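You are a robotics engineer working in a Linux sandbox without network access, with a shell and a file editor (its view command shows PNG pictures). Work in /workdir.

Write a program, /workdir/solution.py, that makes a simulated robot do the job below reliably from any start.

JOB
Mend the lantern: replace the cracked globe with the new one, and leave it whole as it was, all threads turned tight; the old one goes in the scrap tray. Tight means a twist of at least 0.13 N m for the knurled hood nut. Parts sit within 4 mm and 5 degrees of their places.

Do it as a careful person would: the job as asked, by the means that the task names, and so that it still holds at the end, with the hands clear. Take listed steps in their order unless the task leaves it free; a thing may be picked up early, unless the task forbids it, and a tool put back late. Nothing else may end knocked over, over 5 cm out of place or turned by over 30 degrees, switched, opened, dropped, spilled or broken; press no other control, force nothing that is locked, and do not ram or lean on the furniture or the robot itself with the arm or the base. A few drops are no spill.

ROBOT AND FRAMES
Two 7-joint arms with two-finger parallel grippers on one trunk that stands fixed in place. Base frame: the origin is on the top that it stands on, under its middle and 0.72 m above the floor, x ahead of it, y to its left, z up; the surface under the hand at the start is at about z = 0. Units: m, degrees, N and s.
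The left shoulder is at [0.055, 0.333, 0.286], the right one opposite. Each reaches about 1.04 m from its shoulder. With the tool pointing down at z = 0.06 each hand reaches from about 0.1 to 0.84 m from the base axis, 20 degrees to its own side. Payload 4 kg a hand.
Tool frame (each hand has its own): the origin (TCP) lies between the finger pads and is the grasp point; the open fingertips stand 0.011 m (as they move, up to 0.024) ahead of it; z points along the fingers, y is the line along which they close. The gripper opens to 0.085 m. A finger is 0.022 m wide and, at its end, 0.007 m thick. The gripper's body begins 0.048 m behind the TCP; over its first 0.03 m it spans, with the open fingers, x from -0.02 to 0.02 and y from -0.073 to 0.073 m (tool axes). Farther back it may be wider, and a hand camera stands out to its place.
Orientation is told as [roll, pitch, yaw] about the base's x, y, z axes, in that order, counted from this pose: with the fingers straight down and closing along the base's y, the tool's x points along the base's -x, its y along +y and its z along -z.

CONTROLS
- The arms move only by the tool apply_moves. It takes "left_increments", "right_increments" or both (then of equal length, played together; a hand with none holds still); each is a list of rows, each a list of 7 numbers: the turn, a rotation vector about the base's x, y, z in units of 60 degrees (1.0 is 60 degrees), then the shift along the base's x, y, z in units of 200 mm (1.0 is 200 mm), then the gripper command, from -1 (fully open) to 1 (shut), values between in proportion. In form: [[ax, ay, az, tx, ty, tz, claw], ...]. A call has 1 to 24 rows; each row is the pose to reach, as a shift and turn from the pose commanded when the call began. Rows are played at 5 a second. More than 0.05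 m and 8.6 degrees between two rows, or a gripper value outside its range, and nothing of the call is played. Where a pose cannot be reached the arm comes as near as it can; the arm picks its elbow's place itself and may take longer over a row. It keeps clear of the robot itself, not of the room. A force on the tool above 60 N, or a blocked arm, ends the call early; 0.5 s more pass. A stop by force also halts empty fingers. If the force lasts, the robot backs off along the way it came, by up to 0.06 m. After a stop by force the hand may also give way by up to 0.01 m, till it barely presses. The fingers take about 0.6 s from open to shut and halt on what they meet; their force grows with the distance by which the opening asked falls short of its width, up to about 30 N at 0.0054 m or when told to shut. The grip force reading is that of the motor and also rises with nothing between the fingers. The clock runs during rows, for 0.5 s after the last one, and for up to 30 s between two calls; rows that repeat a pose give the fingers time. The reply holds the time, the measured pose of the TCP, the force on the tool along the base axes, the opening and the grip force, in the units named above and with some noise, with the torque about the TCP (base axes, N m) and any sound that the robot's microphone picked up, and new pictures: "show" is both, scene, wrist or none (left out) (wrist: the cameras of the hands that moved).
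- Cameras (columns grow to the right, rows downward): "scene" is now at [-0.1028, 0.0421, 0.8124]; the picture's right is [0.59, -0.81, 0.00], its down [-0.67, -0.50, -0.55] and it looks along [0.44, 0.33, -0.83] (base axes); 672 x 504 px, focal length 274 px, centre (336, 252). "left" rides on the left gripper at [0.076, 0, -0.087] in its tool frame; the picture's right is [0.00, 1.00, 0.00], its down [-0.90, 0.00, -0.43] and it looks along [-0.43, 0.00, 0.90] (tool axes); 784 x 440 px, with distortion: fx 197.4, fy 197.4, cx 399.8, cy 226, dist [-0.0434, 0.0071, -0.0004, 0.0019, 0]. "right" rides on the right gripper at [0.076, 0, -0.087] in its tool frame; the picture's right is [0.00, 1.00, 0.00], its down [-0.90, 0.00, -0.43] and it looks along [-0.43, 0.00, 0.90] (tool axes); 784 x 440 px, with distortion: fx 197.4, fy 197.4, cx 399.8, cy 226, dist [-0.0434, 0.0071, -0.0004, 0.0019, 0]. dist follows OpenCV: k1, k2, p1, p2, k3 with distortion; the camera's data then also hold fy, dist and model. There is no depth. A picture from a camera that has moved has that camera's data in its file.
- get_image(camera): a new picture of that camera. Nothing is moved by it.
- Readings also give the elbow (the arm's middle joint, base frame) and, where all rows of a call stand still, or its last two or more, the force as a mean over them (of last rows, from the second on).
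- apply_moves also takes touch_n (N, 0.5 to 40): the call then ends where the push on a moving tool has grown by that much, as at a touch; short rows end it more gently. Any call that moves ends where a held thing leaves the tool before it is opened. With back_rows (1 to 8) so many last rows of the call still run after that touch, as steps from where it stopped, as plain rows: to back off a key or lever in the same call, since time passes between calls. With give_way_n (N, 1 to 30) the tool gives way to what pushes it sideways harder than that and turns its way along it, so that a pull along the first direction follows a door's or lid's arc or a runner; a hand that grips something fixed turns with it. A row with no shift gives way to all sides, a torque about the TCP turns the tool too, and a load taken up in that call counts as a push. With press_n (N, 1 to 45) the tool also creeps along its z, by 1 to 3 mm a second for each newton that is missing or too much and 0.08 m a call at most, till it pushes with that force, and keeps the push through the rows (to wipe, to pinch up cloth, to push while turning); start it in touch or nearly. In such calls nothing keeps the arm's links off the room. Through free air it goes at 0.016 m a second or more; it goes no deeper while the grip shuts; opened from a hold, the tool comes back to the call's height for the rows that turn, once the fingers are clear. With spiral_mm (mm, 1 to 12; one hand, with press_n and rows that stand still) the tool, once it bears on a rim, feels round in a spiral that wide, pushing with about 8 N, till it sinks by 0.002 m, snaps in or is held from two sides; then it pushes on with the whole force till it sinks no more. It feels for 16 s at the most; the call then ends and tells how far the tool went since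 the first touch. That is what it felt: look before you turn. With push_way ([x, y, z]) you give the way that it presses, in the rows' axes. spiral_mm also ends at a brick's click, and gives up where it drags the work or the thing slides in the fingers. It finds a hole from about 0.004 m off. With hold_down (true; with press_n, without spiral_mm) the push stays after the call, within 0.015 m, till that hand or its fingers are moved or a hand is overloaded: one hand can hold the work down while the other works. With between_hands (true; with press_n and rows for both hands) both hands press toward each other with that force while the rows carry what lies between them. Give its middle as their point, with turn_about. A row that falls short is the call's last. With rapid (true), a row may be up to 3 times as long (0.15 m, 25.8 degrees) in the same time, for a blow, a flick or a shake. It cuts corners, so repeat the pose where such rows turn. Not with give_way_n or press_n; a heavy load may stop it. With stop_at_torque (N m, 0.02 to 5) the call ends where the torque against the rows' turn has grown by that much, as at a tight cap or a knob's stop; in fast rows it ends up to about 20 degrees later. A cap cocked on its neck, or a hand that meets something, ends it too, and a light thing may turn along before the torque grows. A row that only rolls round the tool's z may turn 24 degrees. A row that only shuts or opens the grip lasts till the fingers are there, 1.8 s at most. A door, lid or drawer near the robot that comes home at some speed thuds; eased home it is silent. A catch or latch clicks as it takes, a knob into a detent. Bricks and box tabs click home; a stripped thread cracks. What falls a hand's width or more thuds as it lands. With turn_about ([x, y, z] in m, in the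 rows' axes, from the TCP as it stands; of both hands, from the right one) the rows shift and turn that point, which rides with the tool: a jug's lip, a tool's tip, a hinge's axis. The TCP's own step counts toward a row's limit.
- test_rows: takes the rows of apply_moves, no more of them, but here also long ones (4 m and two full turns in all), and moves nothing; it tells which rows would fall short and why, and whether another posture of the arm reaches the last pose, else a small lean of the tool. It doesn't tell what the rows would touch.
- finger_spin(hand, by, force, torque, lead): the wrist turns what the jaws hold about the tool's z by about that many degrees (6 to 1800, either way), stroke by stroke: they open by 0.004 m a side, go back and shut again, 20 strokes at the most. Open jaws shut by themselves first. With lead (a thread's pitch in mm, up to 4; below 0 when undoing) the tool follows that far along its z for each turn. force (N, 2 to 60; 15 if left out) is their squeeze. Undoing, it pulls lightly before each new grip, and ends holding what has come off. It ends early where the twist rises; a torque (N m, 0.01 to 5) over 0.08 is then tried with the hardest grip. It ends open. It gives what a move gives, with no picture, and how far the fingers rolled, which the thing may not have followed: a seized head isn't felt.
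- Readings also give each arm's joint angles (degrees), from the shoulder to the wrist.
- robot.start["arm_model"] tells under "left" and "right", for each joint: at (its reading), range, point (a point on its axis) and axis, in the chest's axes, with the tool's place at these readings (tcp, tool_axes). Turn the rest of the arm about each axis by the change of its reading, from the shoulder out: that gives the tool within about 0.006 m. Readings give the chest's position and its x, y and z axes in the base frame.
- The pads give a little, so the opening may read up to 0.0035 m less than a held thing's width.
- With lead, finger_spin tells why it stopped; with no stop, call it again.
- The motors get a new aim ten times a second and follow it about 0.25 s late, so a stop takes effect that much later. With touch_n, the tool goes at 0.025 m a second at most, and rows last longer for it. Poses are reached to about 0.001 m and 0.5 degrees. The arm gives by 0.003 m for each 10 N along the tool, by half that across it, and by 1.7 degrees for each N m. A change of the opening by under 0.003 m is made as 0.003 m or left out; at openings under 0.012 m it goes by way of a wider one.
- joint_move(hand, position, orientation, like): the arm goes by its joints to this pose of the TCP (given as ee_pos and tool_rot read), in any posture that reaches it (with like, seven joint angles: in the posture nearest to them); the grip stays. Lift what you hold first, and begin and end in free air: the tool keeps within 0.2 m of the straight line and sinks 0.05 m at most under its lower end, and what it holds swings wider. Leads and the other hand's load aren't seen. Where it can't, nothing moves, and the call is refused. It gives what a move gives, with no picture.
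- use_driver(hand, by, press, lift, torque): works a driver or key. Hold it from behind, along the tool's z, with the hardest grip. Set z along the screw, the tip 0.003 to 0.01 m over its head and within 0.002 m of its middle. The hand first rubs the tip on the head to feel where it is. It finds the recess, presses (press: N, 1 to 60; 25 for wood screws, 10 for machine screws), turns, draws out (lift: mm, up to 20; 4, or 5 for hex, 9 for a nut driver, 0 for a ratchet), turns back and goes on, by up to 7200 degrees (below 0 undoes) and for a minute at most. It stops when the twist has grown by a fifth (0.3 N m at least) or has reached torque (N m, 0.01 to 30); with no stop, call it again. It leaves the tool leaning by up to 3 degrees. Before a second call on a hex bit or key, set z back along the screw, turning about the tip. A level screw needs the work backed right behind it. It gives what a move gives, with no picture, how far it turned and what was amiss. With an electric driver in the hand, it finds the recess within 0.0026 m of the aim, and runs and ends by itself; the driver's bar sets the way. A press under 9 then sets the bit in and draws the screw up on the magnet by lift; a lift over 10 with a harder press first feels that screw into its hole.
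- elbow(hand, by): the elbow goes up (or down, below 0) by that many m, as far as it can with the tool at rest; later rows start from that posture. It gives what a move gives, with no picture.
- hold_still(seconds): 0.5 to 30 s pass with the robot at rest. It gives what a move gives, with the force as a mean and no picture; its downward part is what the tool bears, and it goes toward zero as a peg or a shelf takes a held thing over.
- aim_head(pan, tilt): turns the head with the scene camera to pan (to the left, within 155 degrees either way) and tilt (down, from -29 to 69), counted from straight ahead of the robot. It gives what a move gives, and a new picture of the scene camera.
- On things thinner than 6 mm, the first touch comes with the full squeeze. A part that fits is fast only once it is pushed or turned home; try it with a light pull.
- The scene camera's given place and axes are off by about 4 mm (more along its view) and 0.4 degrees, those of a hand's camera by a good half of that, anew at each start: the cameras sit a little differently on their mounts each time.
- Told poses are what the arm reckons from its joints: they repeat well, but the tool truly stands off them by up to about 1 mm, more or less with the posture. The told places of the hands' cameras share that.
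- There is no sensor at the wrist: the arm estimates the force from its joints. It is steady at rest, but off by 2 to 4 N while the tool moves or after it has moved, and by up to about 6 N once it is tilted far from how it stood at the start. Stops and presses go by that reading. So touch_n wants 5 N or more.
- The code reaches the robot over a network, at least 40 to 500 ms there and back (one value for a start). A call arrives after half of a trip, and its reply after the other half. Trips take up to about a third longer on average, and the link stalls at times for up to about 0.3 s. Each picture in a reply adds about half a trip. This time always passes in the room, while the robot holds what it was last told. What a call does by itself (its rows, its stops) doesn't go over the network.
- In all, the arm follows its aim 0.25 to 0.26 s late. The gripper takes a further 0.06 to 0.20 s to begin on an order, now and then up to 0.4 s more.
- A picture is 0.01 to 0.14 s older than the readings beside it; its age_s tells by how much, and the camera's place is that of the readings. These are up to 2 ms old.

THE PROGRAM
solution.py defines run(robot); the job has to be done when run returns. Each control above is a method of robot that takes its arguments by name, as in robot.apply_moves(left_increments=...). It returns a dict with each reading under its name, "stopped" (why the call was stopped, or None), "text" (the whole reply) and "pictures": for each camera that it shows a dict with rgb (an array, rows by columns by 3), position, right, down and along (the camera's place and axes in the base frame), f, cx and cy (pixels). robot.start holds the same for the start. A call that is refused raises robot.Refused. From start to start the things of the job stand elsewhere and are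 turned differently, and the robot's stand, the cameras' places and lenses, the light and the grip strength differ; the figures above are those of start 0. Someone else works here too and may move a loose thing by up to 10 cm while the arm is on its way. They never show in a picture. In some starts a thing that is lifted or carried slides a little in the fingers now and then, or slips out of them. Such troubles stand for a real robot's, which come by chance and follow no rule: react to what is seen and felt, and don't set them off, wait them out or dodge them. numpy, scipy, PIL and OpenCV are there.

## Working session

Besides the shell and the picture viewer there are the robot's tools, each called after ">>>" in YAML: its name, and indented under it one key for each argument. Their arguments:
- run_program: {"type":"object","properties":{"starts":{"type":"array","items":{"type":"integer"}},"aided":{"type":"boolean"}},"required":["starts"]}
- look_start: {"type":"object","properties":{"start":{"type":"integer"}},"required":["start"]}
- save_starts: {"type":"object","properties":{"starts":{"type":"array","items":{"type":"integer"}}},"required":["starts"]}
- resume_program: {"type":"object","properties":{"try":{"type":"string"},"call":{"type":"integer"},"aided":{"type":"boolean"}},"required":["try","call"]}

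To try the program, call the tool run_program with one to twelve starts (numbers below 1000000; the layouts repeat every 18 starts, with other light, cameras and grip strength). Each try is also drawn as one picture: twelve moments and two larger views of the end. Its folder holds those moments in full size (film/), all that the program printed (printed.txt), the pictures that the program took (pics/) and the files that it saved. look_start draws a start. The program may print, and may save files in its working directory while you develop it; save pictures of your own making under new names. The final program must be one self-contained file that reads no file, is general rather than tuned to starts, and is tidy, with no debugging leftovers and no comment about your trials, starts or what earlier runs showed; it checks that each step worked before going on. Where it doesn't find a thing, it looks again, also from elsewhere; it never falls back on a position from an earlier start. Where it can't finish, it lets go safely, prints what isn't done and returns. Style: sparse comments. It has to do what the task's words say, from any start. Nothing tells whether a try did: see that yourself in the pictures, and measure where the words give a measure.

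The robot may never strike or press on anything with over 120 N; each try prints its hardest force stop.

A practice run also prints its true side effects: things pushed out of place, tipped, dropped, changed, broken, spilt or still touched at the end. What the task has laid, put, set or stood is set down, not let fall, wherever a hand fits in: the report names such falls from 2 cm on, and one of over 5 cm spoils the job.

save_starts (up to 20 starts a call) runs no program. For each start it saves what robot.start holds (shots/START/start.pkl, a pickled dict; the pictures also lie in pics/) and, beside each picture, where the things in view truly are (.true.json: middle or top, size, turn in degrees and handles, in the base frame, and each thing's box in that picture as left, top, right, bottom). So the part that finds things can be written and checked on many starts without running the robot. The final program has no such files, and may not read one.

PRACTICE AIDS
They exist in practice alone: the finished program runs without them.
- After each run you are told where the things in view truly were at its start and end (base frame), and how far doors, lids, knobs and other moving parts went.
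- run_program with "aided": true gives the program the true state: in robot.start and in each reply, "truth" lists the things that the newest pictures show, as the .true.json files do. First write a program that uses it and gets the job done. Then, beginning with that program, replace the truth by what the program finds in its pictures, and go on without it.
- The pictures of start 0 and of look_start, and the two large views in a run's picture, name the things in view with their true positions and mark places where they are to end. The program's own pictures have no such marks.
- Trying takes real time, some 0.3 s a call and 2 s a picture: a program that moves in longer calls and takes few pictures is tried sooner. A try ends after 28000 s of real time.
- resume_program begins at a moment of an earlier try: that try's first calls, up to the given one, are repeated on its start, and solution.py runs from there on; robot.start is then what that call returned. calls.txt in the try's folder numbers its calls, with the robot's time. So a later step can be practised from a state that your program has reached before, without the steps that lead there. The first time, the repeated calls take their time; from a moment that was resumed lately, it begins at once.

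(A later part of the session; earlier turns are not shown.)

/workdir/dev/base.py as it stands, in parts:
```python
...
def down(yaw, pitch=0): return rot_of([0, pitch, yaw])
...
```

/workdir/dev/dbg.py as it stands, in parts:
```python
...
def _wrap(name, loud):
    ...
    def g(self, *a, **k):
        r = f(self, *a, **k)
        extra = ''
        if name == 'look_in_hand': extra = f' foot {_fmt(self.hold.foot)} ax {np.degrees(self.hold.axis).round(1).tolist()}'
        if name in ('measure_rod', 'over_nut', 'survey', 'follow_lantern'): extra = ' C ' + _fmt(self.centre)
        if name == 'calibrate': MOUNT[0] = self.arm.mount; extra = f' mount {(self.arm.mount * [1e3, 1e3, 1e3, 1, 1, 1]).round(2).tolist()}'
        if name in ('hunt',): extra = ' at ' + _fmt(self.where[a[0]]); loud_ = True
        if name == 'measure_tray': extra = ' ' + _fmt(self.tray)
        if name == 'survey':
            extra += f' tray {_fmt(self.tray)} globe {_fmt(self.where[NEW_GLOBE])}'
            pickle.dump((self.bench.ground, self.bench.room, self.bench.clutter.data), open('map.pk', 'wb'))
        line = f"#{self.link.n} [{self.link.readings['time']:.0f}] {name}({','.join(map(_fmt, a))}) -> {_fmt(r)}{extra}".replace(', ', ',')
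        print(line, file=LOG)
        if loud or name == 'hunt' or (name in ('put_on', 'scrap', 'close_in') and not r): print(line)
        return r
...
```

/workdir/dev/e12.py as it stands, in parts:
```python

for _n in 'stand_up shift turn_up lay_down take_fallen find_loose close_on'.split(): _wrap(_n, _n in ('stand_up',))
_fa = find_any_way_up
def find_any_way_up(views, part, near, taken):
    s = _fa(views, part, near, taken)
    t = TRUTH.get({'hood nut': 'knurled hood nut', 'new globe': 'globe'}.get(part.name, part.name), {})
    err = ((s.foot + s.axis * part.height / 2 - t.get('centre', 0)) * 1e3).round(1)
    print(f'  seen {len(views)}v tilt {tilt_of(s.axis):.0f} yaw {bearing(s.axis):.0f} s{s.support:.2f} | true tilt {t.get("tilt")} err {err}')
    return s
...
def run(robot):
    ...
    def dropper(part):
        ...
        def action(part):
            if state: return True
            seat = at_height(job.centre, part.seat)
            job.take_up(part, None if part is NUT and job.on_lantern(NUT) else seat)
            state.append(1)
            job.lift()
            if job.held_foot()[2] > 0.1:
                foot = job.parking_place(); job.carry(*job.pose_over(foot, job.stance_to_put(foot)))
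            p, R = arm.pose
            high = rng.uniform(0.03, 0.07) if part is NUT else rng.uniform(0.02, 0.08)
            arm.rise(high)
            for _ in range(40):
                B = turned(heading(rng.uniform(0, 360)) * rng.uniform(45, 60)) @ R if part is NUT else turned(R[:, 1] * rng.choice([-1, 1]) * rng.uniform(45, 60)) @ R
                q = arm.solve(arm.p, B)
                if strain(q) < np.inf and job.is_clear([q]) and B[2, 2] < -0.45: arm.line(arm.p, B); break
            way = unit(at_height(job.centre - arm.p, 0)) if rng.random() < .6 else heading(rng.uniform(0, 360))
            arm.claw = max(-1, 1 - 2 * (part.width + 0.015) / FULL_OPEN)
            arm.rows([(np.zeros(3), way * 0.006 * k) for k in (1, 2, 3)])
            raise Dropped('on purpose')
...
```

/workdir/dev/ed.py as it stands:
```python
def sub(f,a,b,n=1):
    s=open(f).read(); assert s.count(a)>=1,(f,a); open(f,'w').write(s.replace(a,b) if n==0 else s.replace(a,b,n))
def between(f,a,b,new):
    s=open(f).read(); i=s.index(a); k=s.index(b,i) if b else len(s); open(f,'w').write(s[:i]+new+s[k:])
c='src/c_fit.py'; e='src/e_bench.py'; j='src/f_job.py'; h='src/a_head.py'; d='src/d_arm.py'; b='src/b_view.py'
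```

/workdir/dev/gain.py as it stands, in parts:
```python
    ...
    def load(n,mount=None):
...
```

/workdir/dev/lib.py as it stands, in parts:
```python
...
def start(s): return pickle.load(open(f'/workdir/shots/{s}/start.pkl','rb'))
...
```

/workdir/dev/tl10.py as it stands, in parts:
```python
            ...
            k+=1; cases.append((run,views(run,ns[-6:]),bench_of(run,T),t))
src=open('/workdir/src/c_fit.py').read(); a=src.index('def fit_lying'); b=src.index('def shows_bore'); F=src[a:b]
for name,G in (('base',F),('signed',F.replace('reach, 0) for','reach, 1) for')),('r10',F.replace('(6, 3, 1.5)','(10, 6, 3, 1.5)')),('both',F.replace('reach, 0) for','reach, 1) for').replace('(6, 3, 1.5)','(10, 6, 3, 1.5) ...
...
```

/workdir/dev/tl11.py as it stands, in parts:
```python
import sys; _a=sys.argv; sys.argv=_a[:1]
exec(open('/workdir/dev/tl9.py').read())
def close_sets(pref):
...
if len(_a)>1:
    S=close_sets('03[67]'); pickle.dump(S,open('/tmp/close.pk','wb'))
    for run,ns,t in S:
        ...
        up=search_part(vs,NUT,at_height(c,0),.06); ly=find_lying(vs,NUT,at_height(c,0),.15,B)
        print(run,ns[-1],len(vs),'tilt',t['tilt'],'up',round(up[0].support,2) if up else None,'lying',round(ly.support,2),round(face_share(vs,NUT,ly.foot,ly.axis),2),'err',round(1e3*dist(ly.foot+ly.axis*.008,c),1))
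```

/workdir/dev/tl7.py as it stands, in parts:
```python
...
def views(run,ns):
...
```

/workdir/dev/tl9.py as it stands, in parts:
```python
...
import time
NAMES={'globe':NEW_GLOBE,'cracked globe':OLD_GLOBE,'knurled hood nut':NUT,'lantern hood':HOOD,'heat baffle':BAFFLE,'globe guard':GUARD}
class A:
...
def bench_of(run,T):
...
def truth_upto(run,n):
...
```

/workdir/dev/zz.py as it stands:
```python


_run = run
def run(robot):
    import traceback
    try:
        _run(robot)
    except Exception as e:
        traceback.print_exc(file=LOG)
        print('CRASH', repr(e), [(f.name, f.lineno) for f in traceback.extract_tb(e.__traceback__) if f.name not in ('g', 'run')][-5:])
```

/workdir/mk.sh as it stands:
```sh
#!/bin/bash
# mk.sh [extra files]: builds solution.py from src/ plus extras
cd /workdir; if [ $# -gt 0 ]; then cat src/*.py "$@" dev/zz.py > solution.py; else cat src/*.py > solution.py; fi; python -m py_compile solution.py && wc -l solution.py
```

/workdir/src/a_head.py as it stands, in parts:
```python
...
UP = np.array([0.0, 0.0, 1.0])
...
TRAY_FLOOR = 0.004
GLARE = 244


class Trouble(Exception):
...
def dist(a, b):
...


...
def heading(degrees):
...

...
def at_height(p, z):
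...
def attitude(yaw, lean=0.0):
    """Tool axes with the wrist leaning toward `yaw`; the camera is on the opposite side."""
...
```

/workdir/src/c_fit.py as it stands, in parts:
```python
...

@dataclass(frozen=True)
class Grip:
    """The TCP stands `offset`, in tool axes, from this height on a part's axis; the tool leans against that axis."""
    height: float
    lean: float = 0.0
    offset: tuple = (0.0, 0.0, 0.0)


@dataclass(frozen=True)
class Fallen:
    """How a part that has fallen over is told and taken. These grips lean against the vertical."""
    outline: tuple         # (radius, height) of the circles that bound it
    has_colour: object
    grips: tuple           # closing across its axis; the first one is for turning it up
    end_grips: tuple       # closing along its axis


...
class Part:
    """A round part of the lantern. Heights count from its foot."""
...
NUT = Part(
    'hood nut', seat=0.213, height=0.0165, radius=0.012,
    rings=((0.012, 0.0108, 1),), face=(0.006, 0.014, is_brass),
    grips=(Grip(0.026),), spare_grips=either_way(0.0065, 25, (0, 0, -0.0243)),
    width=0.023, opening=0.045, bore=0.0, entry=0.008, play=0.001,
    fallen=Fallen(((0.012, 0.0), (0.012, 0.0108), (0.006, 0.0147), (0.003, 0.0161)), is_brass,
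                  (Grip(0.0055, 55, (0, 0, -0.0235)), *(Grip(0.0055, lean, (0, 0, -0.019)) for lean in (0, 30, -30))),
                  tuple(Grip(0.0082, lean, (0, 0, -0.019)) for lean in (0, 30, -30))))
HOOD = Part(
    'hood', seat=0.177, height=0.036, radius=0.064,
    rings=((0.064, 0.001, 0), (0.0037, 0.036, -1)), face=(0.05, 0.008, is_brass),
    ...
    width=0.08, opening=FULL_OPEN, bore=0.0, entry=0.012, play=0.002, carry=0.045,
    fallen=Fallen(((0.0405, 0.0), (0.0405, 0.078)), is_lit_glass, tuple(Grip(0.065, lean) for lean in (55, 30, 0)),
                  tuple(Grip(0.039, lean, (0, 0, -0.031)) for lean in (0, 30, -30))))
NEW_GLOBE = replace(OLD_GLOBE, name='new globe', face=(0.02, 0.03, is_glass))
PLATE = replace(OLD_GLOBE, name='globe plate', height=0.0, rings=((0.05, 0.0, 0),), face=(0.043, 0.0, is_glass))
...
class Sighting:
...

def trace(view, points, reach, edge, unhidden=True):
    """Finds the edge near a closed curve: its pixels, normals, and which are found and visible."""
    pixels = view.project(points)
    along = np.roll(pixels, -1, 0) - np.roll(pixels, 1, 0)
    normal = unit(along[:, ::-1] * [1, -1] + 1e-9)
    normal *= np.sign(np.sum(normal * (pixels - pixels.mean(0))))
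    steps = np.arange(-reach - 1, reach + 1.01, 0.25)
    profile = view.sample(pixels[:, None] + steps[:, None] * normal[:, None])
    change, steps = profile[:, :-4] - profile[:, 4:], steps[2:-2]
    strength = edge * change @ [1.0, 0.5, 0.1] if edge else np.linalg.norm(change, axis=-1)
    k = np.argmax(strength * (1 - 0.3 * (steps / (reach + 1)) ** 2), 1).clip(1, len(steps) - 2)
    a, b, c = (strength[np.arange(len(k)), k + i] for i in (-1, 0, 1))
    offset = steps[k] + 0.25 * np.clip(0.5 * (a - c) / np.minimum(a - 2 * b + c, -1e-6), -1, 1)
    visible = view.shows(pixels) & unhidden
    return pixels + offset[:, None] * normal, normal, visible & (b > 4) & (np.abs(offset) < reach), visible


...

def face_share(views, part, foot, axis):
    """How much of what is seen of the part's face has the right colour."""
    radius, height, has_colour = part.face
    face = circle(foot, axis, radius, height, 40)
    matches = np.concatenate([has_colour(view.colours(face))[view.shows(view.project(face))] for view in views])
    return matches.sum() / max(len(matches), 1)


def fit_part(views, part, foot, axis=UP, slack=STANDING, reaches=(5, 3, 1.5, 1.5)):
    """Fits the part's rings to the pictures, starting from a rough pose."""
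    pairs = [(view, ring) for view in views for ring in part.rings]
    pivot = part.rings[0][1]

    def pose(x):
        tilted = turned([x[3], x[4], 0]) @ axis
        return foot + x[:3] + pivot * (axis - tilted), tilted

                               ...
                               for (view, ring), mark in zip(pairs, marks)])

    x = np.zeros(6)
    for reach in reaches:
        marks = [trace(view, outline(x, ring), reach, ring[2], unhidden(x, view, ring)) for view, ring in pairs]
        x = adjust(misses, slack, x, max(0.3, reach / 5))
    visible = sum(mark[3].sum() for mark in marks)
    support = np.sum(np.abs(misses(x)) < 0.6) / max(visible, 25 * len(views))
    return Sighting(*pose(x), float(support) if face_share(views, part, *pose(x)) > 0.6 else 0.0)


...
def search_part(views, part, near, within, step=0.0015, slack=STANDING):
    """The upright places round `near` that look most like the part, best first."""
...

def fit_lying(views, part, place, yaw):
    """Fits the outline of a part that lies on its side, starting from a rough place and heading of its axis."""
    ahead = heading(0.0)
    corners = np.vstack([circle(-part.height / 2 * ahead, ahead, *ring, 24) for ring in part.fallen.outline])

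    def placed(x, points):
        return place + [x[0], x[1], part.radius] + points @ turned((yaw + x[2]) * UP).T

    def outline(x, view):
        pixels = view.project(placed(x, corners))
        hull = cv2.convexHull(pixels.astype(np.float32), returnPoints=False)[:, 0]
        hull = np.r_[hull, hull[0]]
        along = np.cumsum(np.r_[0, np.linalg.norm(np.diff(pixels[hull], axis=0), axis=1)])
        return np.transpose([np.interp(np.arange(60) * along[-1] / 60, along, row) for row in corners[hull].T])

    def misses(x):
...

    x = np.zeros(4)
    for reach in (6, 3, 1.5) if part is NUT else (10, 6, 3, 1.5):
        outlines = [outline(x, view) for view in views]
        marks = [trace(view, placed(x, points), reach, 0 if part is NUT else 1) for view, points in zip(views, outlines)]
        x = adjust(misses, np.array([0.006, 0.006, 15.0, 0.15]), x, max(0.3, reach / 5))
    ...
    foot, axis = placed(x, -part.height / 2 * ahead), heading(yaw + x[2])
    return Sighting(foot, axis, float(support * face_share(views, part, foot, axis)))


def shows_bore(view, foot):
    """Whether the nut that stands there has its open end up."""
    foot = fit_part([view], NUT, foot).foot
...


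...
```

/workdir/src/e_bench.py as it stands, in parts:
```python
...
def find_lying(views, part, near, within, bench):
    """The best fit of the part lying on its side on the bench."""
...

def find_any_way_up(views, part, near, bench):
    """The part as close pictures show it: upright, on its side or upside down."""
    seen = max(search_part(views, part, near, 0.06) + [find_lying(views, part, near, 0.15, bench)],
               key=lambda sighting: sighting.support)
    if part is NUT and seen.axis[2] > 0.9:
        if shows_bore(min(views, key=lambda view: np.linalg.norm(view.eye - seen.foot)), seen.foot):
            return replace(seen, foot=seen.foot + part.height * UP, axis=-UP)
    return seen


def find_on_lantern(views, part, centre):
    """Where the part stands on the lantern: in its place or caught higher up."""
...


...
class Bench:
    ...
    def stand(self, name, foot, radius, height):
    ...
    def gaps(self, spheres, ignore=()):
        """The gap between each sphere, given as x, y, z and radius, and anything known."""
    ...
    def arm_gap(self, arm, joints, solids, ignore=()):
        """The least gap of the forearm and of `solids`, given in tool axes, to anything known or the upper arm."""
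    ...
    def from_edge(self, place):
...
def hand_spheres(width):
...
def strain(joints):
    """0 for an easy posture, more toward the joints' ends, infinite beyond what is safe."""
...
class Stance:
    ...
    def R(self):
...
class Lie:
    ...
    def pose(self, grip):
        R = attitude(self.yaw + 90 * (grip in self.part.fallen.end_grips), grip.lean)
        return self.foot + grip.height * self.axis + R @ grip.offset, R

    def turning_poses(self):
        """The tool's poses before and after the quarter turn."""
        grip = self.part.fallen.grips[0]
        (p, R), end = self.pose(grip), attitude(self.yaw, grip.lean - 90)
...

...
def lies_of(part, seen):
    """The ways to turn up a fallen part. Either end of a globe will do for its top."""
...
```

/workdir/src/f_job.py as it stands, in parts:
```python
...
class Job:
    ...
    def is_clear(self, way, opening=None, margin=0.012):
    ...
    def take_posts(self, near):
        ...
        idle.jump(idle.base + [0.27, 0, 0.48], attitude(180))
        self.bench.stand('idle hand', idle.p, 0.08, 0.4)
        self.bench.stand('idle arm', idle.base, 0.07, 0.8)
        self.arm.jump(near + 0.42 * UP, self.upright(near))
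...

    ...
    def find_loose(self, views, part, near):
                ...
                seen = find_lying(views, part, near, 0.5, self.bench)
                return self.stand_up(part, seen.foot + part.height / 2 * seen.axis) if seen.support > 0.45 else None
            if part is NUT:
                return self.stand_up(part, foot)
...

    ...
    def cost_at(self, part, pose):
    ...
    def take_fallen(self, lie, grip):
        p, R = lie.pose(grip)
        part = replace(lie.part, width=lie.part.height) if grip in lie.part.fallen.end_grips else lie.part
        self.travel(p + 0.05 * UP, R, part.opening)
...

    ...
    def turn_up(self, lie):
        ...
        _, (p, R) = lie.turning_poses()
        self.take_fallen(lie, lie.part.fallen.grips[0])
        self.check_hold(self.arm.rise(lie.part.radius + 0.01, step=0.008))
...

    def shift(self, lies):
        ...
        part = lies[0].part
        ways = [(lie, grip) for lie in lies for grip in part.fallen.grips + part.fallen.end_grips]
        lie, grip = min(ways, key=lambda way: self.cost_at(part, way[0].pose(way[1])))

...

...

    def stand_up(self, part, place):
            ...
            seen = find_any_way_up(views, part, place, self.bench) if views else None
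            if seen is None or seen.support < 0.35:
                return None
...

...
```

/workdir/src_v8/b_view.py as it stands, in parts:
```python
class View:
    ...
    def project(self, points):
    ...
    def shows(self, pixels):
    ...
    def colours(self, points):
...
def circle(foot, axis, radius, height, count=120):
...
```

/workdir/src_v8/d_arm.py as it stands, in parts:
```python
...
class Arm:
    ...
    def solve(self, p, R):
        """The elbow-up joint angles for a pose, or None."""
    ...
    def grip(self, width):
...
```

View /tmp/a.png

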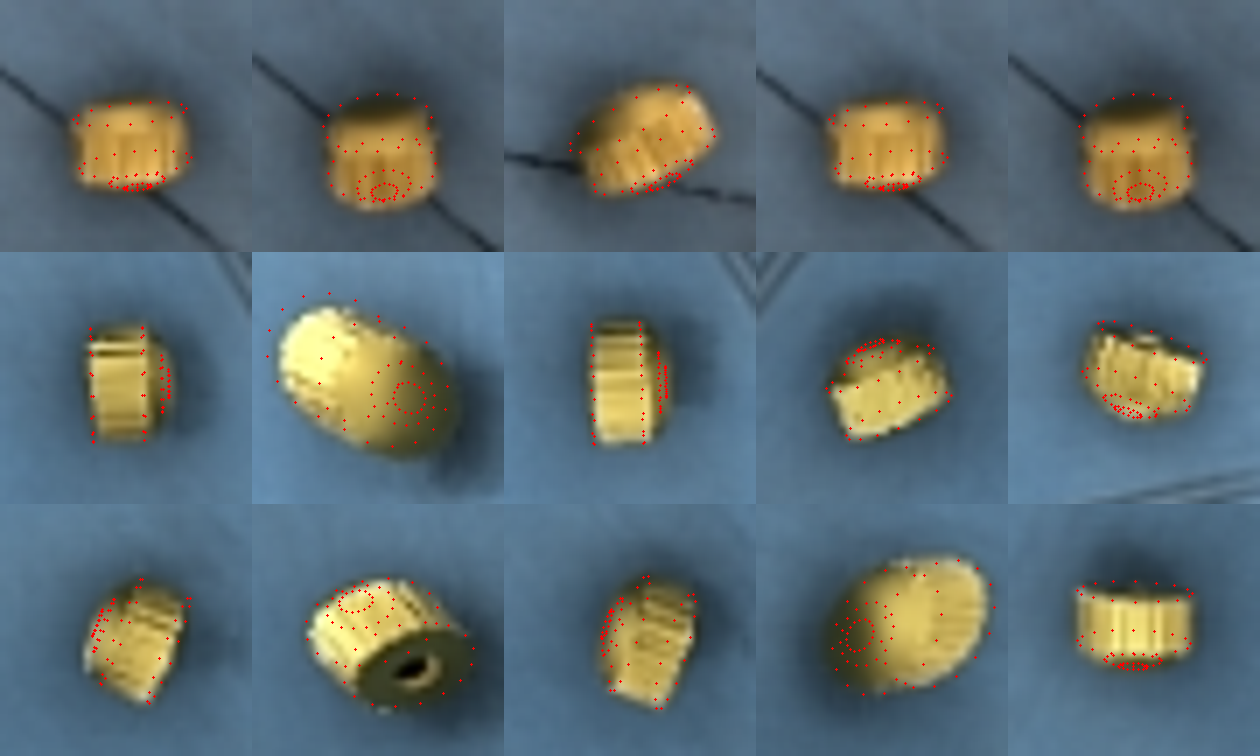

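```bash
cd /workdir && python - <<'E'
exec(open('/workdir/dev/ed.py').read())
between(c,'def face_share(','def fit_part(','''def face_share(views, face, foot, axis):
    """How much of what is seen of a face has the right colour."""
    radius, height, has_colour = face
    points = circle(foot, axis, radius, height, 40)
    matches = np.concatenate([has_colour(view.colours(points))[view.shows(view.project(points))] for view in views])
    return matches.sum() / max(len(matches), 1)


''')
sub(c,"face_share(views, part, *pose(x))","face_share(views, part.face, *pose(x))")
sub(c,"    return Sighting(foot, axis, float(support * face_share(views, part, foot, axis)))","    core = 0.4 * part.radius, 0.4 * part.height, part.fallen.has_colour\n    return Sighting(foot, axis, float(support * face_share(views, core, foot, axis)))")
between(e,'def find_any_way_up(','def find_on_lantern(','''def find_any_way_up(views, part, near, bench):
    """The part as close pictures show it: upright, on its side or upside down."""
    upright = [seen for seen in search_part(views, part, near, 0.06) if seen.support > 0.45]
    seen = max(upright + [find_lying(views, part, near, 0.15, bench)], key=lambda sighting: sighting.support)
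    if part is NUT and seen.axis[2] > 0.9:
        if shows_bore(min(views, key=lambda view: np.linalg.norm(view.eye - seen.foot)), seen.foot):
            return replace(seen, foot=seen.foot + part.height * UP, axis=-UP)
    return seen


''')
sub(j,"if seen.support > 0.45 else None\n            if part is NUT","if seen.support > 0.35 else None\n            if part is NUT")
sub(j,"seen is None or seen.support < 0.35","seen is None or seen.support < 0.3")
E
sed -i 's/face_share(vs,NUT,ly.foot,ly.axis)/face_share(vs,(.0048,.0066,is_brass),ly.foot,ly.axis)/' dev/tl11.py; python dev/tl11.py x | awk '$5==88' | cut -d' ' -f1,2,7-; python dev/tl9.py 03[67] | cut -c1-100 | awk '{k=$1 $4; if (n[k]++<3) print}'
```

```text
036_start300 467 0.4 lying 0.62 1.0 err 1.4
036_start300 493 0.36 lying 0.53 0.98 err 0.4
036_start305 198 0.41 lying 0.59 1.0 err 5.1
036_start305 221 0.47 lying 0.57 1.0 err 5.3
036_start305 243 0.49 lying 0.63 1.0 err 5.3
036_start305 265 0.43 lying 0.46 1.0 err 3.6
036_start311 182 0.3 lying 0.68 1.0 err 1.1
036_start311 207 0.28 lying 0.59 1.0 err 3.0
036_start322 224 0.28 lying 0.44 0.94 err 3.3
036_start322 296 0.34 lying 0.48 1.0 err 0.5
036_start322 326 0.26 lying 0.43 0.96 err 3.3
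036_start322 432 0.36 lying 0.52 0.99 err 1.1
036_start322 462 0.31 lying 0.52 1.0 err 4.0
037_start301 161 0.37 lying 0.55 1.0 err 2.3
037_start301 186 0.29 lying 0.51 0.97 err 2.9
037_start301 321 0.33 lying 0.52 0.98 err 2.1
037_start307 169 0.26 lying 0.45 0.91 err 0.9
037_start307 195 0.28 lying 0.48 1.0 err 0.3
037_start307 239 0.32 lying 0.48 0.98 err 1.1
037_start307 395 0.32 lying 0.48 1.0 err 1.4
037_start307 425 0.36 lying 0.58 1.0 err 1.6
037_start307 452 0.39 lying 0.53 0.95 err 1.4
036_start300 066 6 new glob [0.49 0.35 0.04] rank [0] 2 s 0.77 err 1 3s
036_start300 194 6 new glob [0.49 0.35 0.04] rank [] 0 s 0.0 err 58 0s
036_start300 293 6 new glob [0.49 0.35 0.04] rank [] 2 s 0.11 err 26 3s
036_start300 451 4 hood nut [0.73 0.55 0.01] rank [0] 2 s 0.71 err 4 2s
036_start301 063 6 new glob [0.48 0.31 0.04] rank [0] 1 s 0.94 err 1 1s
036_start301 078 6 new glob [0.48 0.31 0.04] rank [0] 1 s 0.78 err 0 1s
036_start301 092 6 new glob [0.48 0.31 0.04] rank [0] 1 s 0.92 err 1 1s
036_start302 061 5 new glob [0.15 0.27 0.04] rank [0] 3 s 0.64 err 2 3s
036_start302 075 6 new glob [0.15 0.27 0.04] rank [0] 4 s 0.14 err 200 5s
036_start302 088 5 new glob [0.15 0.27 0.04] rank [0] 3 s 0.6 err 2 3s
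036_start305 191 6 hood nut [0.37 0.3  0.01] rank [0] 7 s 0.64 err 3 6s
036_start305 213 6 hood nut [0.37 0.3  0.01] rank [0] 18 s 0.62 err 3 7s
036_start305 235 6 hood nut [0.37 0.3  0.01] rank [0] 12 s 0.57 err 3 7s
036_start309 062 6 new glob [0.07 0.21 0.04] rank [0] 1 s 0.95 err 2 1s
036_start309 076 6 new glob [0.07 0.21 0.04] rank [0] 2 s 0.75 err 2 3s
036_start309 091 6 new glob [0.07 0.21 0.04] rank [0] 2 s 0.93 err 2 3s
036_start311 148 5 hood nut [ 0.26 -0.12  0.01] rank [0] 8 s 0.6 err 2 5s
036_start311 166 6 hood nut [ 0.26 -0.12  0.01] rank [0] 11 s 0.68 err 1 5s
036_start311 264 5 hood nut [0.16 0.05 0.01] rank [0] 16 s 0.7 err 1 4s
036_start322 279 4 hood nut [0.65 0.45 0.01] rank [0] 11 s 0.64 err 1 4s
036_start322 415 4 hood nut [0.75 0.45 0.01] rank [0] 7 s 0.66 err 1 4s
037_start301 144 6 hood nut [0.52 0.33 0.01] rank [0] 30 s 0.65 err 1 5s
037_start301 389 6 new glob [0.46 0.36 0.04] rank [0] 1 s 0.9 err 1 1s
037_start302 061 5 new glob [0.09 0.24 0.04] rank [0] 4 s 0.82 err 1 4s
037_start302 089 6 new glob [0.09 0.24 0.04] rank [0] 3 s 0.75 err 1 3s
037_start302 116 6 new glob [0.09 0.24 0.04] rank [0] 3 s 0.75 err 1 3s
037_start304 062 6 new glob [0.45 0.17 0.04] rank [0] 1 s 0.93 err 1 1s
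037_start307 154 6 hood nut [0.58 0.55 0.01] rank [0] 20 s 0.55 err 1 5s
037_start307 210 6 hood nut [0.65 0.46 0.01] rank [0] 12 s 0.52 err 3 5s
037_start307 222 4 hood nut [0.65 0.46 0.01] rank [0] 12 s 0.72 err 1 4s
037_start309 063 6 new glob [0.04 0.19 0.04] rank [0] 1 s 0.95 err 1 1s
037_start309 072 3 new glob [0.04 0.19 0.04] rank [0] 1 s 0.91 err 1 1s
037_start309 078 2 new glob [0.04 0.19 0.04] rank [0] 1 s 0.87 err 2 0s
```

```bash
cd /workdir && cat > dev/tl12.py <<'E'
import sys; sys.argv=sys.argv[:1]
exec(open('/workdir/dev/tl11.py').read())
import copy
S=[x for x in pickle.load(open('/tmp/close.pk','rb')) if x[2]['tilt']==88]
src=open('/workdir/src/c_fit.py').read(); F=src[src.index('def fit_lying'):src.index('def shows_bore')]
def warm(v,k):
    w=copy.copy(v); r,g,b=np.moveaxis(v.image,-1,0); x=200*(r-b)/(r+b+k); w.image=np.dstack([x,0*x,0*x]).astype(np.float32); return w
D=[(run,views(run,ns),np.array(t['centre'])) for run,ns,t in S]
for name,k in (('plain',None),('k20',20),('k80',80),('k300',300)):
    G=F if k is None else F.replace("trace(view, placed(x, points), reach, 0 if part is NUT else 1)","trace(view.w, placed(x, points), reach, 1)")
    exec(G); out=[]
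    for run,vs,c in D:
        if k: 
            for v in vs: v.w=warm(v,k)
        fits=sorted((fit_lying(vs,NUT,at_height(c,0)+[.001,.001,0],y) for y in np.arange(0.,360,30)),key=lambda s:-s.support)
        a=fits[0]; o=[f for f in fits if f.axis@a.axis<0][0]
        out.append(f'{a.support:.2f}/{o.support:.2f}:{1e3*dist(a.foot+a.axis*.00825,c):.0f}')
    print(name,*out)
E
python dev/tl12.py
```

```text
plain 0.61/0.57:1 0.54/0.51:0 0.60/0.59:2 0.60/0.59:2 0.68/0.61:2 0.41/0.37:2 0.67/0.54:1 0.60/0.59:1 0.44/0.43:1 0.49/0.44:1 0.44/0.39:4 0.51/0.41:1 0.51/0.49:4 0.56/0.47:2 0.50/0.39:3 0.51/0.44:2 0.46/0.43:1 0.49/0.46:0 0.47/0.44:1 0.48/0.43:1 0.59/0.40:1 0.53/0.44:1
k20 0.64/0.63:1 0.66/0.60:1 0.68/0.57:2 0.73/0.53:2 0.76/0.61:2 0.64/0.56:2 0.67/0.64:1 0.79/0.56:1 0.57/0.50:1 0.68/0.57:1 0.64/0.52:1 0.60/0.53:1 0.70/0.60:1 0.75/0.48:2 0.61/0.51:2 0.64/0.59:2 0.58/0.49:0 0.63/0.55:1 0.64/0.60:0 0.64/0.50:1 0.75/0.53:1 0.69/0.52:1
k80 0.66/0.65:4 0.70/0.60:1 0.68/0.59:2 0.73/0.56:2 0.77/0.66:2 0.64/0.56:2 0.68/0.68:1 0.78/0.57:1 0.56/0.53:1 0.68/0.57:1 0.63/0.54:1 0.61/0.55:1 0.69/0.62:1 0.76/0.49:2 0.64/0.51:2 0.69/0.60:2 0.60/0.50:0 0.63/0.57:0 0.64/0.62:0 0.70/0.55:1 0.75/0.53:1 0.70/0.53:1
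k300 0.68/0.67:0 0.71/0.63:1 0.72/0.58:2 0.76/0.59:2 0.81/0.66:2 0.66/0.54:2 0.75/0.65:1 0.78/0.56:1 0.57/0.55:1 0.68/0.57:0 0.67/0.57:1 0.64/0.55:1 0.72/0.65:1 0.75/0.50:2 0.70/0.55:2 0.69/0.59:2 0.64/0.51:0 0.69/0.58:0 0.68/0.60:0 0.73/0.57:1 0.80/0.53:1 0.71/0.52:1
```

```bash
cd /workdir && python - <<'E'
exec(open('/workdir/dev/ed.py').read())
sub(h,"GLARE = 244\n","GLARE = 244\nLIGHTNESS, WARMTH = (1.0, 0.5, 0.1), (0.5, 0.0, -0.5)\n")
sub(c,"def trace(view, points, reach, edge, unhidden=True):","def trace(view, points, reach, edge, unhidden=True, contrast=LIGHTNESS):")
sub(c,"edge * change @ [1.0, 0.5, 0.1] if edge","edge * change @ contrast if edge")
sub(c,"    for reach in (6, 3, 1.5) if part is NUT else (10, 6, 3, 1.5):","    for reach in (10, 6, 3, 1.5):")
sub(c,"        marks = [trace(view, placed(x, points), reach, 0 if part is NUT else 1) for view, points in zip(views, outlines)]",
"        marks = [trace(view, placed(x, points), reach, 1, contrast=part.fallen.contrast)\n                 for view, points in zip(views, outlines)]")
sub(c,"    has_colour: object\n","    has_colour: object\n    contrast: tuple        # the mix of red, green and blue in which it stands out from the bench\n")
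sub(c,"(0.003, 0.0161)), is_brass,\n","(0.003, 0.0161)), is_brass, WARMTH,\n")
sub(c,"is_lit_glass, tuple(Grip(0.065, lean) for lean in (55, 30, 0)),","is_lit_glass, LIGHTNESS,\n                  tuple(Grip(0.065, lean) for lean in (55, 30, 0)),")
E
python dev/tl11.py x | cut -d' ' -f1,2,4- | paste - - ; python dev/tl9.py 03[67] | cut -c1-100 | awk '{k=$1 $4; if (n[k]++<2) print}' | grep nut
```

```text
036_start300 467 tilt 88 up 0.4 lying 0.71 1.0 err 0.9	036_start300 493 tilt 88 up 0.36 lying 0.7 0.98 err 0.5
036_start300 521 tilt 0 up 0.84 lying 0.45 1.0 err 3.3	036_start305 159 tilt 0 up 0.82 lying 0.53 1.0 err 3.0
036_start305 198 tilt 88 up 0.41 lying 0.73 1.0 err 1.8	036_start305 221 tilt 88 up 0.47 lying 0.78 1.0 err 1.9
036_start305 243 tilt 88 up 0.49 lying 0.79 1.0 err 2.1	036_start305 265 tilt 88 up 0.43 lying 0.74 1.0 err 1.6
036_start311 182 tilt 88 up 0.3 lying 0.82 1.0 err 0.9	036_start311 207 tilt 88 up 0.28 lying 0.74 1.0 err 0.7
036_start311 235 tilt 0 up 0.94 lying 0.52 1.0 err 3.3	036_start314 176 tilt 150 up 0.5 lying 0.42 0.97 err 4.9
036_start314 213 tilt 164 up 0.64 lying 0.42 0.9 err 5.6	036_start314 250 tilt 165 up 0.68 lying 0.45 0.93 err 5.6
036_start314 286 tilt 168 up 0.69 lying 0.44 0.93 err 5.1	036_start322 198 tilt 180 up 0.92 lying 0.45 0.94 err 3.4
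036_start322 224 tilt 88 up 0.28 lying 0.61 0.94 err 2.4	036_start322 250 tilt 0 up 0.92 lying 0.46 1.0 err 3.3
036_start322 296 tilt 88 up 0.34 lying 0.73 1.0 err 0.5	036_start322 326 tilt 88 up 0.26 lying 0.6 0.97 err 2.7
036_start322 350 tilt 0 up 0.91 lying 0.48 1.0 err 2.8	036_start322 432 tilt 88 up 0.36 lying 0.64 0.99 err 1.0
036_start322 462 tilt 88 up 0.31 lying 0.71 1.0 err 0.8	036_start322 486 tilt 0 up 0.94 lying 0.55 1.0 err 2.9
037_start301 161 tilt 88 up 0.37 lying 0.74 1.0 err 2.0	037_start301 186 tilt 88 up 0.29 lying 0.7 0.97 err 2.7
037_start301 212 tilt 0 up 0.87 lying 0.52 1.0 err 5.2	037_start301 321 tilt 88 up 0.33 lying 0.65 0.98 err 2.2
037_start301 350 tilt 0 up 0.87 lying 0.49 1.0 err 4.2	037_start301 406 tilt 0 up 0.87 lying 0.48 1.0 err 3.3
037_start307 169 tilt 88 up 0.26 lying 0.7 0.92 err 0.5	037_start307 195 tilt 88 up 0.28 lying 0.73 1.0 err 0.2
037_start307 239 tilt 88 up 0.32 lying 0.7 0.99 err 0.7	037_start307 263 tilt 0 up 0.85 lying 0.51 0.96 err 3.9
037_start307 308 tilt 0 up 0.83 lying 0.52 1.0 err 4.0	037_start307 395 tilt 88 up 0.32 lying 0.72 1.0 err 0.8
037_start307 425 tilt 88 up 0.36 lying 0.82 1.0 err 1.0	037_start307 452 tilt 88 up 0.39 lying 0.67 0.96 err 1.1
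037_start311 167 tilt 0 up 0.98 lying 0.54 1.0 err 2.4	
036_start300 451 4 hood nut [0.73 0.55 0.01] rank [0] 2 s 0.82 err 1 2s
036_start305 191 6 hood nut [0.37 0.3  0.01] rank [0] 7 s 0.78 err 2 7s
036_start305 213 6 hood nut [0.37 0.3  0.01] rank [0] 18 s 0.78 err 2 7s
036_start311 148 5 hood nut [ 0.26 -0.12  0.01] rank [0] 8 s 0.78 err 1 7s
036_start311 166 6 hood nut [ 0.26 -0.12  0.01] rank [0] 11 s 0.86 err 1 8s
036_start322 279 4 hood nut [0.65 0.45 0.01] rank [0] 11 s 0.82 err 1 5s
036_start322 415 4 hood nut [0.75 0.45 0.01] rank [0] 7 s 0.82 err 1 5s
037_start301 144 6 hood nut [0.52 0.33 0.01] rank [0] 30 s 0.85 err 1 8s
037_start307 154 6 hood nut [0.58 0.55 0.01] rank [0] 20 s 0.8 err 1 8s
037_start307 210 6 hood nut [0.65 0.46 0.01] rank [0] 12 s 0.77 err 3 7s
```

```bash
cd /workdir && python - <<'E'
exec(open('/workdir/dev/ed.py').read())
sub(j,"if seen.support > 0.35 else None\n            if part is NUT","if seen.support > 0.4 else None\n            if part is NUT")
sub(j,"seen is None or seen.support < 0.3:","seen is None or seen.support < 0.35:")
E
cat > dev/tl13.py <<'E'
import sys; _b=sys.argv; sys.argv=_b[:1]
exec(open('/workdir/dev/tl9.py').read())
class Rb:
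    def __init__(s,n): s.start=start(n)
def job_of(run,n,side=0):
    J=Job(Rb(n)); T=truth_upto(run,40); B=bench_of(run,T); B.posts.pop('new globe',None); J.bench=B; J.arm=J.arms[side]
    idle=J.arms[1-side]; B.stand('idle hand',idle.base+[.27,0,.48],.08,.4); B.stand('idle arm',idle.base,.07,.8)
    J.centre=at_height(T['lantern hood']['centre'],0); J.tray=np.array(T['scrap']['top']); B.stand('tray',at_height(J.tray,0),.1,.03)
    return J
def why(J,part,pose):
    out=[]
    for lift in (0,.06,.16):
        q=J.arm.solve(pose[0]+lift*UP,pose[1])
        if q is None: out.append('noIK'); continue
        if strain(q)==np.inf: out.append('strain'+str(q[[1,3,4,5,6]].round().astype(int).tolist()).replace(' ','')); continue
        out.append(f"{1e3*J.bench.arm_gap(J.arm,q,hand_spheres(part.opening),(part.name,'tray')):.0f}")
    return ' '.join(out)
if len(_b)>1:
  J=job_of('037_start302',14)
  for c,yaw in (([.089,.245],103),([.044,.186],-8),([.125,.257],0),([.125,.257],45)):
    part=NEW_GLOBE; seen=Sighting(np.r_[c,.0405]-.039*heading(float(yaw)),heading(float(yaw)),1)
    print(c,yaw)
    for lie in lies_of(part,seen):
        for g in part.fallen.grips+part.fallen.end_grips: print('  ',round(lie.yaw),g in part.fallen.end_grips,g.lean,why(J,part,lie.pose(g)))
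E
python dev/tl13.py x
```

```text
[0.089, 0.245] 103
   103 False 55 strain[64,153,-6,18,-175] strain[48,155,-4,32,-178] strain[18,151,-2,66,179]
   103 False 30 noIK strain[22,170,-8,18,-177] strain[-19,152,-3,77,176]
   103 False 0 noIK strain[-6,166,0,21,10] strain[-31,147,0,65,10]
   103 True 0 noIK strain[-13,157,0,36,-83] -44
   103 True 30 strain[30,155,35,25,174] strain[13,150,20,45,-168] -34
   103 True -30 strain[30,152,-28,28,2] strain[14,148,-17,47,-11] -19
   283 False 55 strain[54,121,2,60,-180] strain[45,122,1,68,-180] strain[30,120,1,85,-179]
   283 False 30 strain[37,140,2,33,-180] strain[25,138,2,48,-179] strain[8,130,1,72,-178]
   283 False 0 noIK strain[2,159,0,19,-175] strain[-21,143,0,57,-175]
   283 True 0 noIK strain[-13,157,0,36,97] -44
   283 True 30 strain[30,152,-28,28,-178] strain[14,148,-18,47,169] -19
   283 True -30 strain[31,155,35,25,-6] strain[13,150,20,45,12] -34
[0.044, 0.186] -8
   -8 False 55 strain[54,130,-28,51,-178] strain[43,131,-25,60,177] strain[26,129,-22,78,169]
   -8 False 30 strain[37,146,-41,28,-176] strain[23,144,-28,41,168] 35
   -8 False 0 noIK strain[5,154,0,20,102] 15
   -8 True 0 strain[15,158,0,7,2] strain[-3,151,0,33,2] 49
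   -8 True 30 noIK strain[-3,174,-6,39,178] strain[-39,151,-4,98,173]
   -8 True -30 -26 -11 -0
   172 False 55 strain[54,131,30,50,177] strain[43,133,27,59,-178] strain[26,130,23,77,-169]
   172 False 30 strain[37,148,45,27,174] strain[22,145,29,40,-168] 26
   172 False 0 noIK strain[5,155,0,20,-98] 14
   172 True 0 strain[15,158,0,7,-178] strain[-3,151,0,33,-178] strain[-19,136,0,63,-178]
   172 True 30 strain[33,131,1,46,-180] strain[23,128,1,58,-179] strain[10,120,1,79,-179]
   172 True -30 noIK strain[-3,174,-6,39,-2] strain[-39,151,-3,98,-7]
[0.125, 0.257] 0
   0 False 55 strain[54,124,-11,57,180] strain[44,125,-11,66,178] strain[29,123,-10,83,174]
   0 False 30 strain[37,142,-16,31,180] strain[24,140,-11,46,174] strain[7,132,-9,71,169]
   0 False 0 noIK strain[2,159,0,19,142] strain[-21,143,0,57,142]
   0 True 0 strain[13,166,0,0,43] strain[-11,156,0,35,43] -6
   0 True 30 strain[39,169,-98,16,-111] strain[7,161,-25,40,170] strain[-19,146,-16,79,154]
   0 True -30 10 15 17
   180 False 55 strain[59,146,31,32,165] strain[45,148,23,43,174] strain[20,145,17,70,-175]
   180 False 30 strain[47,166,115,17,93] strain[19,161,33,30,180] strain[-11,148,17,69,-157]
   180 False 0 noIK strain[-3,163,0,20,-61] strain[-27,146,0,62,-61]
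   180 True 0 strain[13,167,0,0,-137] strain[-11,156,0,35,-137] -10
   180 True 30 strain[31,143,13,37,-177] strain[18,139,10,52,-173] strain[3,130,8,77,-168]
   180 True -30 strain[39,169,-98,16,69] strain[7,161,-25,40,-10] strain[-19,146,-16,79,-26]
[0.125, 0.257] 45
   45 False 55 strain[55,135,-22,46,-176] strain[43,136,-19,55,180] strain[24,134,-16,76,173]
   45 False 30 strain[38,153,-42,21,-166] strain[21,150,-23,38,173] -8
   45 False 0 noIK strain[-1,161,0,19,103] strain[-24,145,0,59,103]
   45 True 0 strain[13,166,0,0,-2] strain[-11,156,0,35,-2] 4
   45 True 30 noIK strain[3,168,4,39,-179] strain[-28,149,3,89,-175]
   45 True -30 -8 -24 14
   225 False 55 strain[55,133,21,48,177] strain[43,134,19,57,-179] strain[25,132,16,77,-172]
   225 False 30 strain[38,151,37,23,170] strain[21,148,22,40,-172] -2
   225 False 0 noIK strain[0,161,0,19,-107] strain[-23,144,0,59,-107]
   225 True 0 strain[13,166,0,0,178] strain[-11,156,0,35,178] strain[-27,139,0,68,178]
   225 True 30 strain[31,140,-1,39,180] strain[19,137,-1,54,180] strain[5,127,0,78,179]
   225 True -30 noIK strain[3,168,4,39,1] strain[-28,149,3,89,5]
```

```bash
cd /workdir && python - <<'E'
exec(open('/workdir/dev/ed.py').read())
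sub(c,'''    offset: tuple = (0.0, 0.0, 0.0)

''','''    offset: tuple = (0.0, 0.0, 0.0)
    turn: float = 0.0

''')
between(c,'''    """How a part that has fallen over''','@dataclass(frozen=True)\nclass Part','''    """How a part that has fallen over is told and taken. Its grips lean against the vertical, after their
    `turn` away from the way in which its axis points."""
    outline: tuple       # (radius, height) of the circles that bound it
    has_colour: object
    contrast: tuple      # the mix of red, green and blue in which it stands out from the bench
    turning_grip: Grip
    grips: tuple         # for moving it as it lies


''')
between(c,"    fallen=Fallen(((0.012","HOOD = Part(",'''    fallen=Fallen(
        ((0.012, 0.0), (0.012, 0.0108), (0.006, 0.0147), (0.003, 0.0161)), is_brass, WARMTH,
        turning_grip=Grip(0.0055, 55, (0, 0, -0.0235)),
        grips=tuple(Grip(0.007, lean, (0, 0, -0.0205), turn) for lean in (0, 30, -30) for turn in (0, 90, 180, 270))))
''')
between(c,"    fallen=Fallen(((0.0405","NEW_GLOBE = ",'''    fallen=Fallen(
        ((0.0405, 0.0), (0.0405, 0.078)), is_lit_glass, LIGHTNESS, turning_grip=Grip(0.065, 55),
        grips=(*(Grip(0.065, lean) for lean in (0, 30, 55)), *(Grip(0.065, -lean, turn=180) for lean in (30, 45)),
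               *(Grip(0.039, lean, (0, 0, -0.031), 90) for lean in (0, 30, -30, 45, -45)))))
''')
sub(e,"attitude(self.yaw + 90 * (grip in self.part.fallen.end_grips), grip.lean)","attitude(self.yaw + grip.turn, grip.lean)")
sub(e,"grip = self.part.fallen.grips[0]","grip = self.part.fallen.turning_grip")
sub(j,"if grip in lie.part.fallen.end_grips else","if abs(R[:, 1] @ lie.axis) > 0.7 else")
sub(j,"self.take_fallen(lie, lie.part.fallen.grips[0])","self.take_fallen(lie, lie.part.fallen.turning_grip)")
sub(j,"for grip in part.fallen.grips + part.fallen.end_grips]","for grip in part.fallen.grips]")
sub(j,"key=lambda way: self.cost_at(part, way[0].pose(way[1])))","key=lambda way: self.cost_at(part, way[0].pose(way[1])) + abs(way[1].lean) / 60)")
E
cat > dev/tl14.py <<'E'
import sys; sys.argv=sys.argv[:1]
exec(open('/workdir/dev/tl13.py').read())
for run,n,side in (('037_start302',14,0),('037_start304',16,0)):
  J=job_of(run,n,side)
  for part in (NEW_GLOBE,NUT):
    print(run,part.name,J.centre)
    for y in np.arange(.16,-.17,-.04):
        row=''
        for x in np.arange(-.24,.25,.04):
            c=J.centre+[x,y,part.radius]
            if J.bench.gaps(np.r_[c,part.radius*.9][None],('tray',)).min()<0 or J.bench.from_edge(c)<=0: row+=' #'; continue
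            k=0
            for yaw in (0.,45.,90.,135.):
                seen=Sighting(c-part.height/2*heading(yaw),heading(yaw),1)
                k+=any(J.cost_at(part,lie.pose(g))<np.inf for lie in lies_of(part,seen) for g in part.fallen.grips)
            row+=' .' if k==4 else f' {k}'
        print(row)
E
time python dev/tl14.py
```

```text
037_start302 new globe [0.26 0.28 0.  ]
 # # # . . . . . . . . . .
 # # # . . . . . . . . . .
 # # # # 2 # # # . . . . .
 # # # # # # # # # . . . .
 # # # 0 # # # # # . . . .
 . . 3 2 # # # # # 3 . . .
 . . . 3 3 # # # 0 # # # .
 . . . . . . 3 2 0 # # # #
 2 2 . 3 . . . 0 # # # # #
037_start302 hood nut [0.26 0.28 0.  ]
 # # # . . . . . . . . . .
 # # 0 2 . . . . . . . . .
 # # # 0 0 0 # 2 . . . . .
 # # # 0 0 # # # 2 . . . .
 0 # 0 0 0 # # # # . . . .
 . 0 . 2 0 # # # 0 . . . .
 2 2 . 2 2 2 2 0 0 0 # . .
 . 2 . . . . . . 0 # # # 2
 0 2 . . 2 . . 0 0 # # # #
037_start304 new globe [0.31 0.14 0.  ]
 # # 2 2 0 2 . . . . . . .
 # 2 2 2 1 1 3 . . . . . .
 3 2 2 0 0 # # # . . . . .
 . 2 3 2 # # # # # . . . .
 . . 2 2 # # # # # . . . .
 1 2 . . # # # # # . . . .
 2 . . . . # # # . . . . #
 # . . . . . . . . . . # #
 # . . . . . . . . . # # #
037_start304 hood nut [0.31 0.14 0.  ]
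 # 0 2 0 0 2 . . . . . . .
 0 0 2 2 2 2 . . . . . . .
 . 2 2 0 0 0 0 . . . . . .
 2 2 . 2 0 # # # . . . . .
 . . 2 2 # # # # 2 . . . .
 2 . 2 . 2 # # # . . . . .
 2 . . . . 3 # 3 . . . . #
 2 . . . . . . . . . . # #
 . . . . . . . . . . # # #
real	0m35.363s
user	0m34.905s
sys	0m0.108s
```

```bash
cd /workdir && python - <<'E'
exec(open('/workdir/dev/ed.py').read())
sub('dev/dbg.py'," or (name in ('put_on', 'scrap', 'close_in') and not r)"," or (name in ('put_on', 'scrap') and not r)")
sub('dev/e12.py',"_n in ('stand_up',))","False)")
sub('dev/e12.py',"if strain(q) < np.inf and job.is_clear([q])","if strain(q) < 0.6 and job.is_clear([q])")
E
./mk.sh dev/dbg.py dev/e12.py
```

```text
1911 solution.py
```

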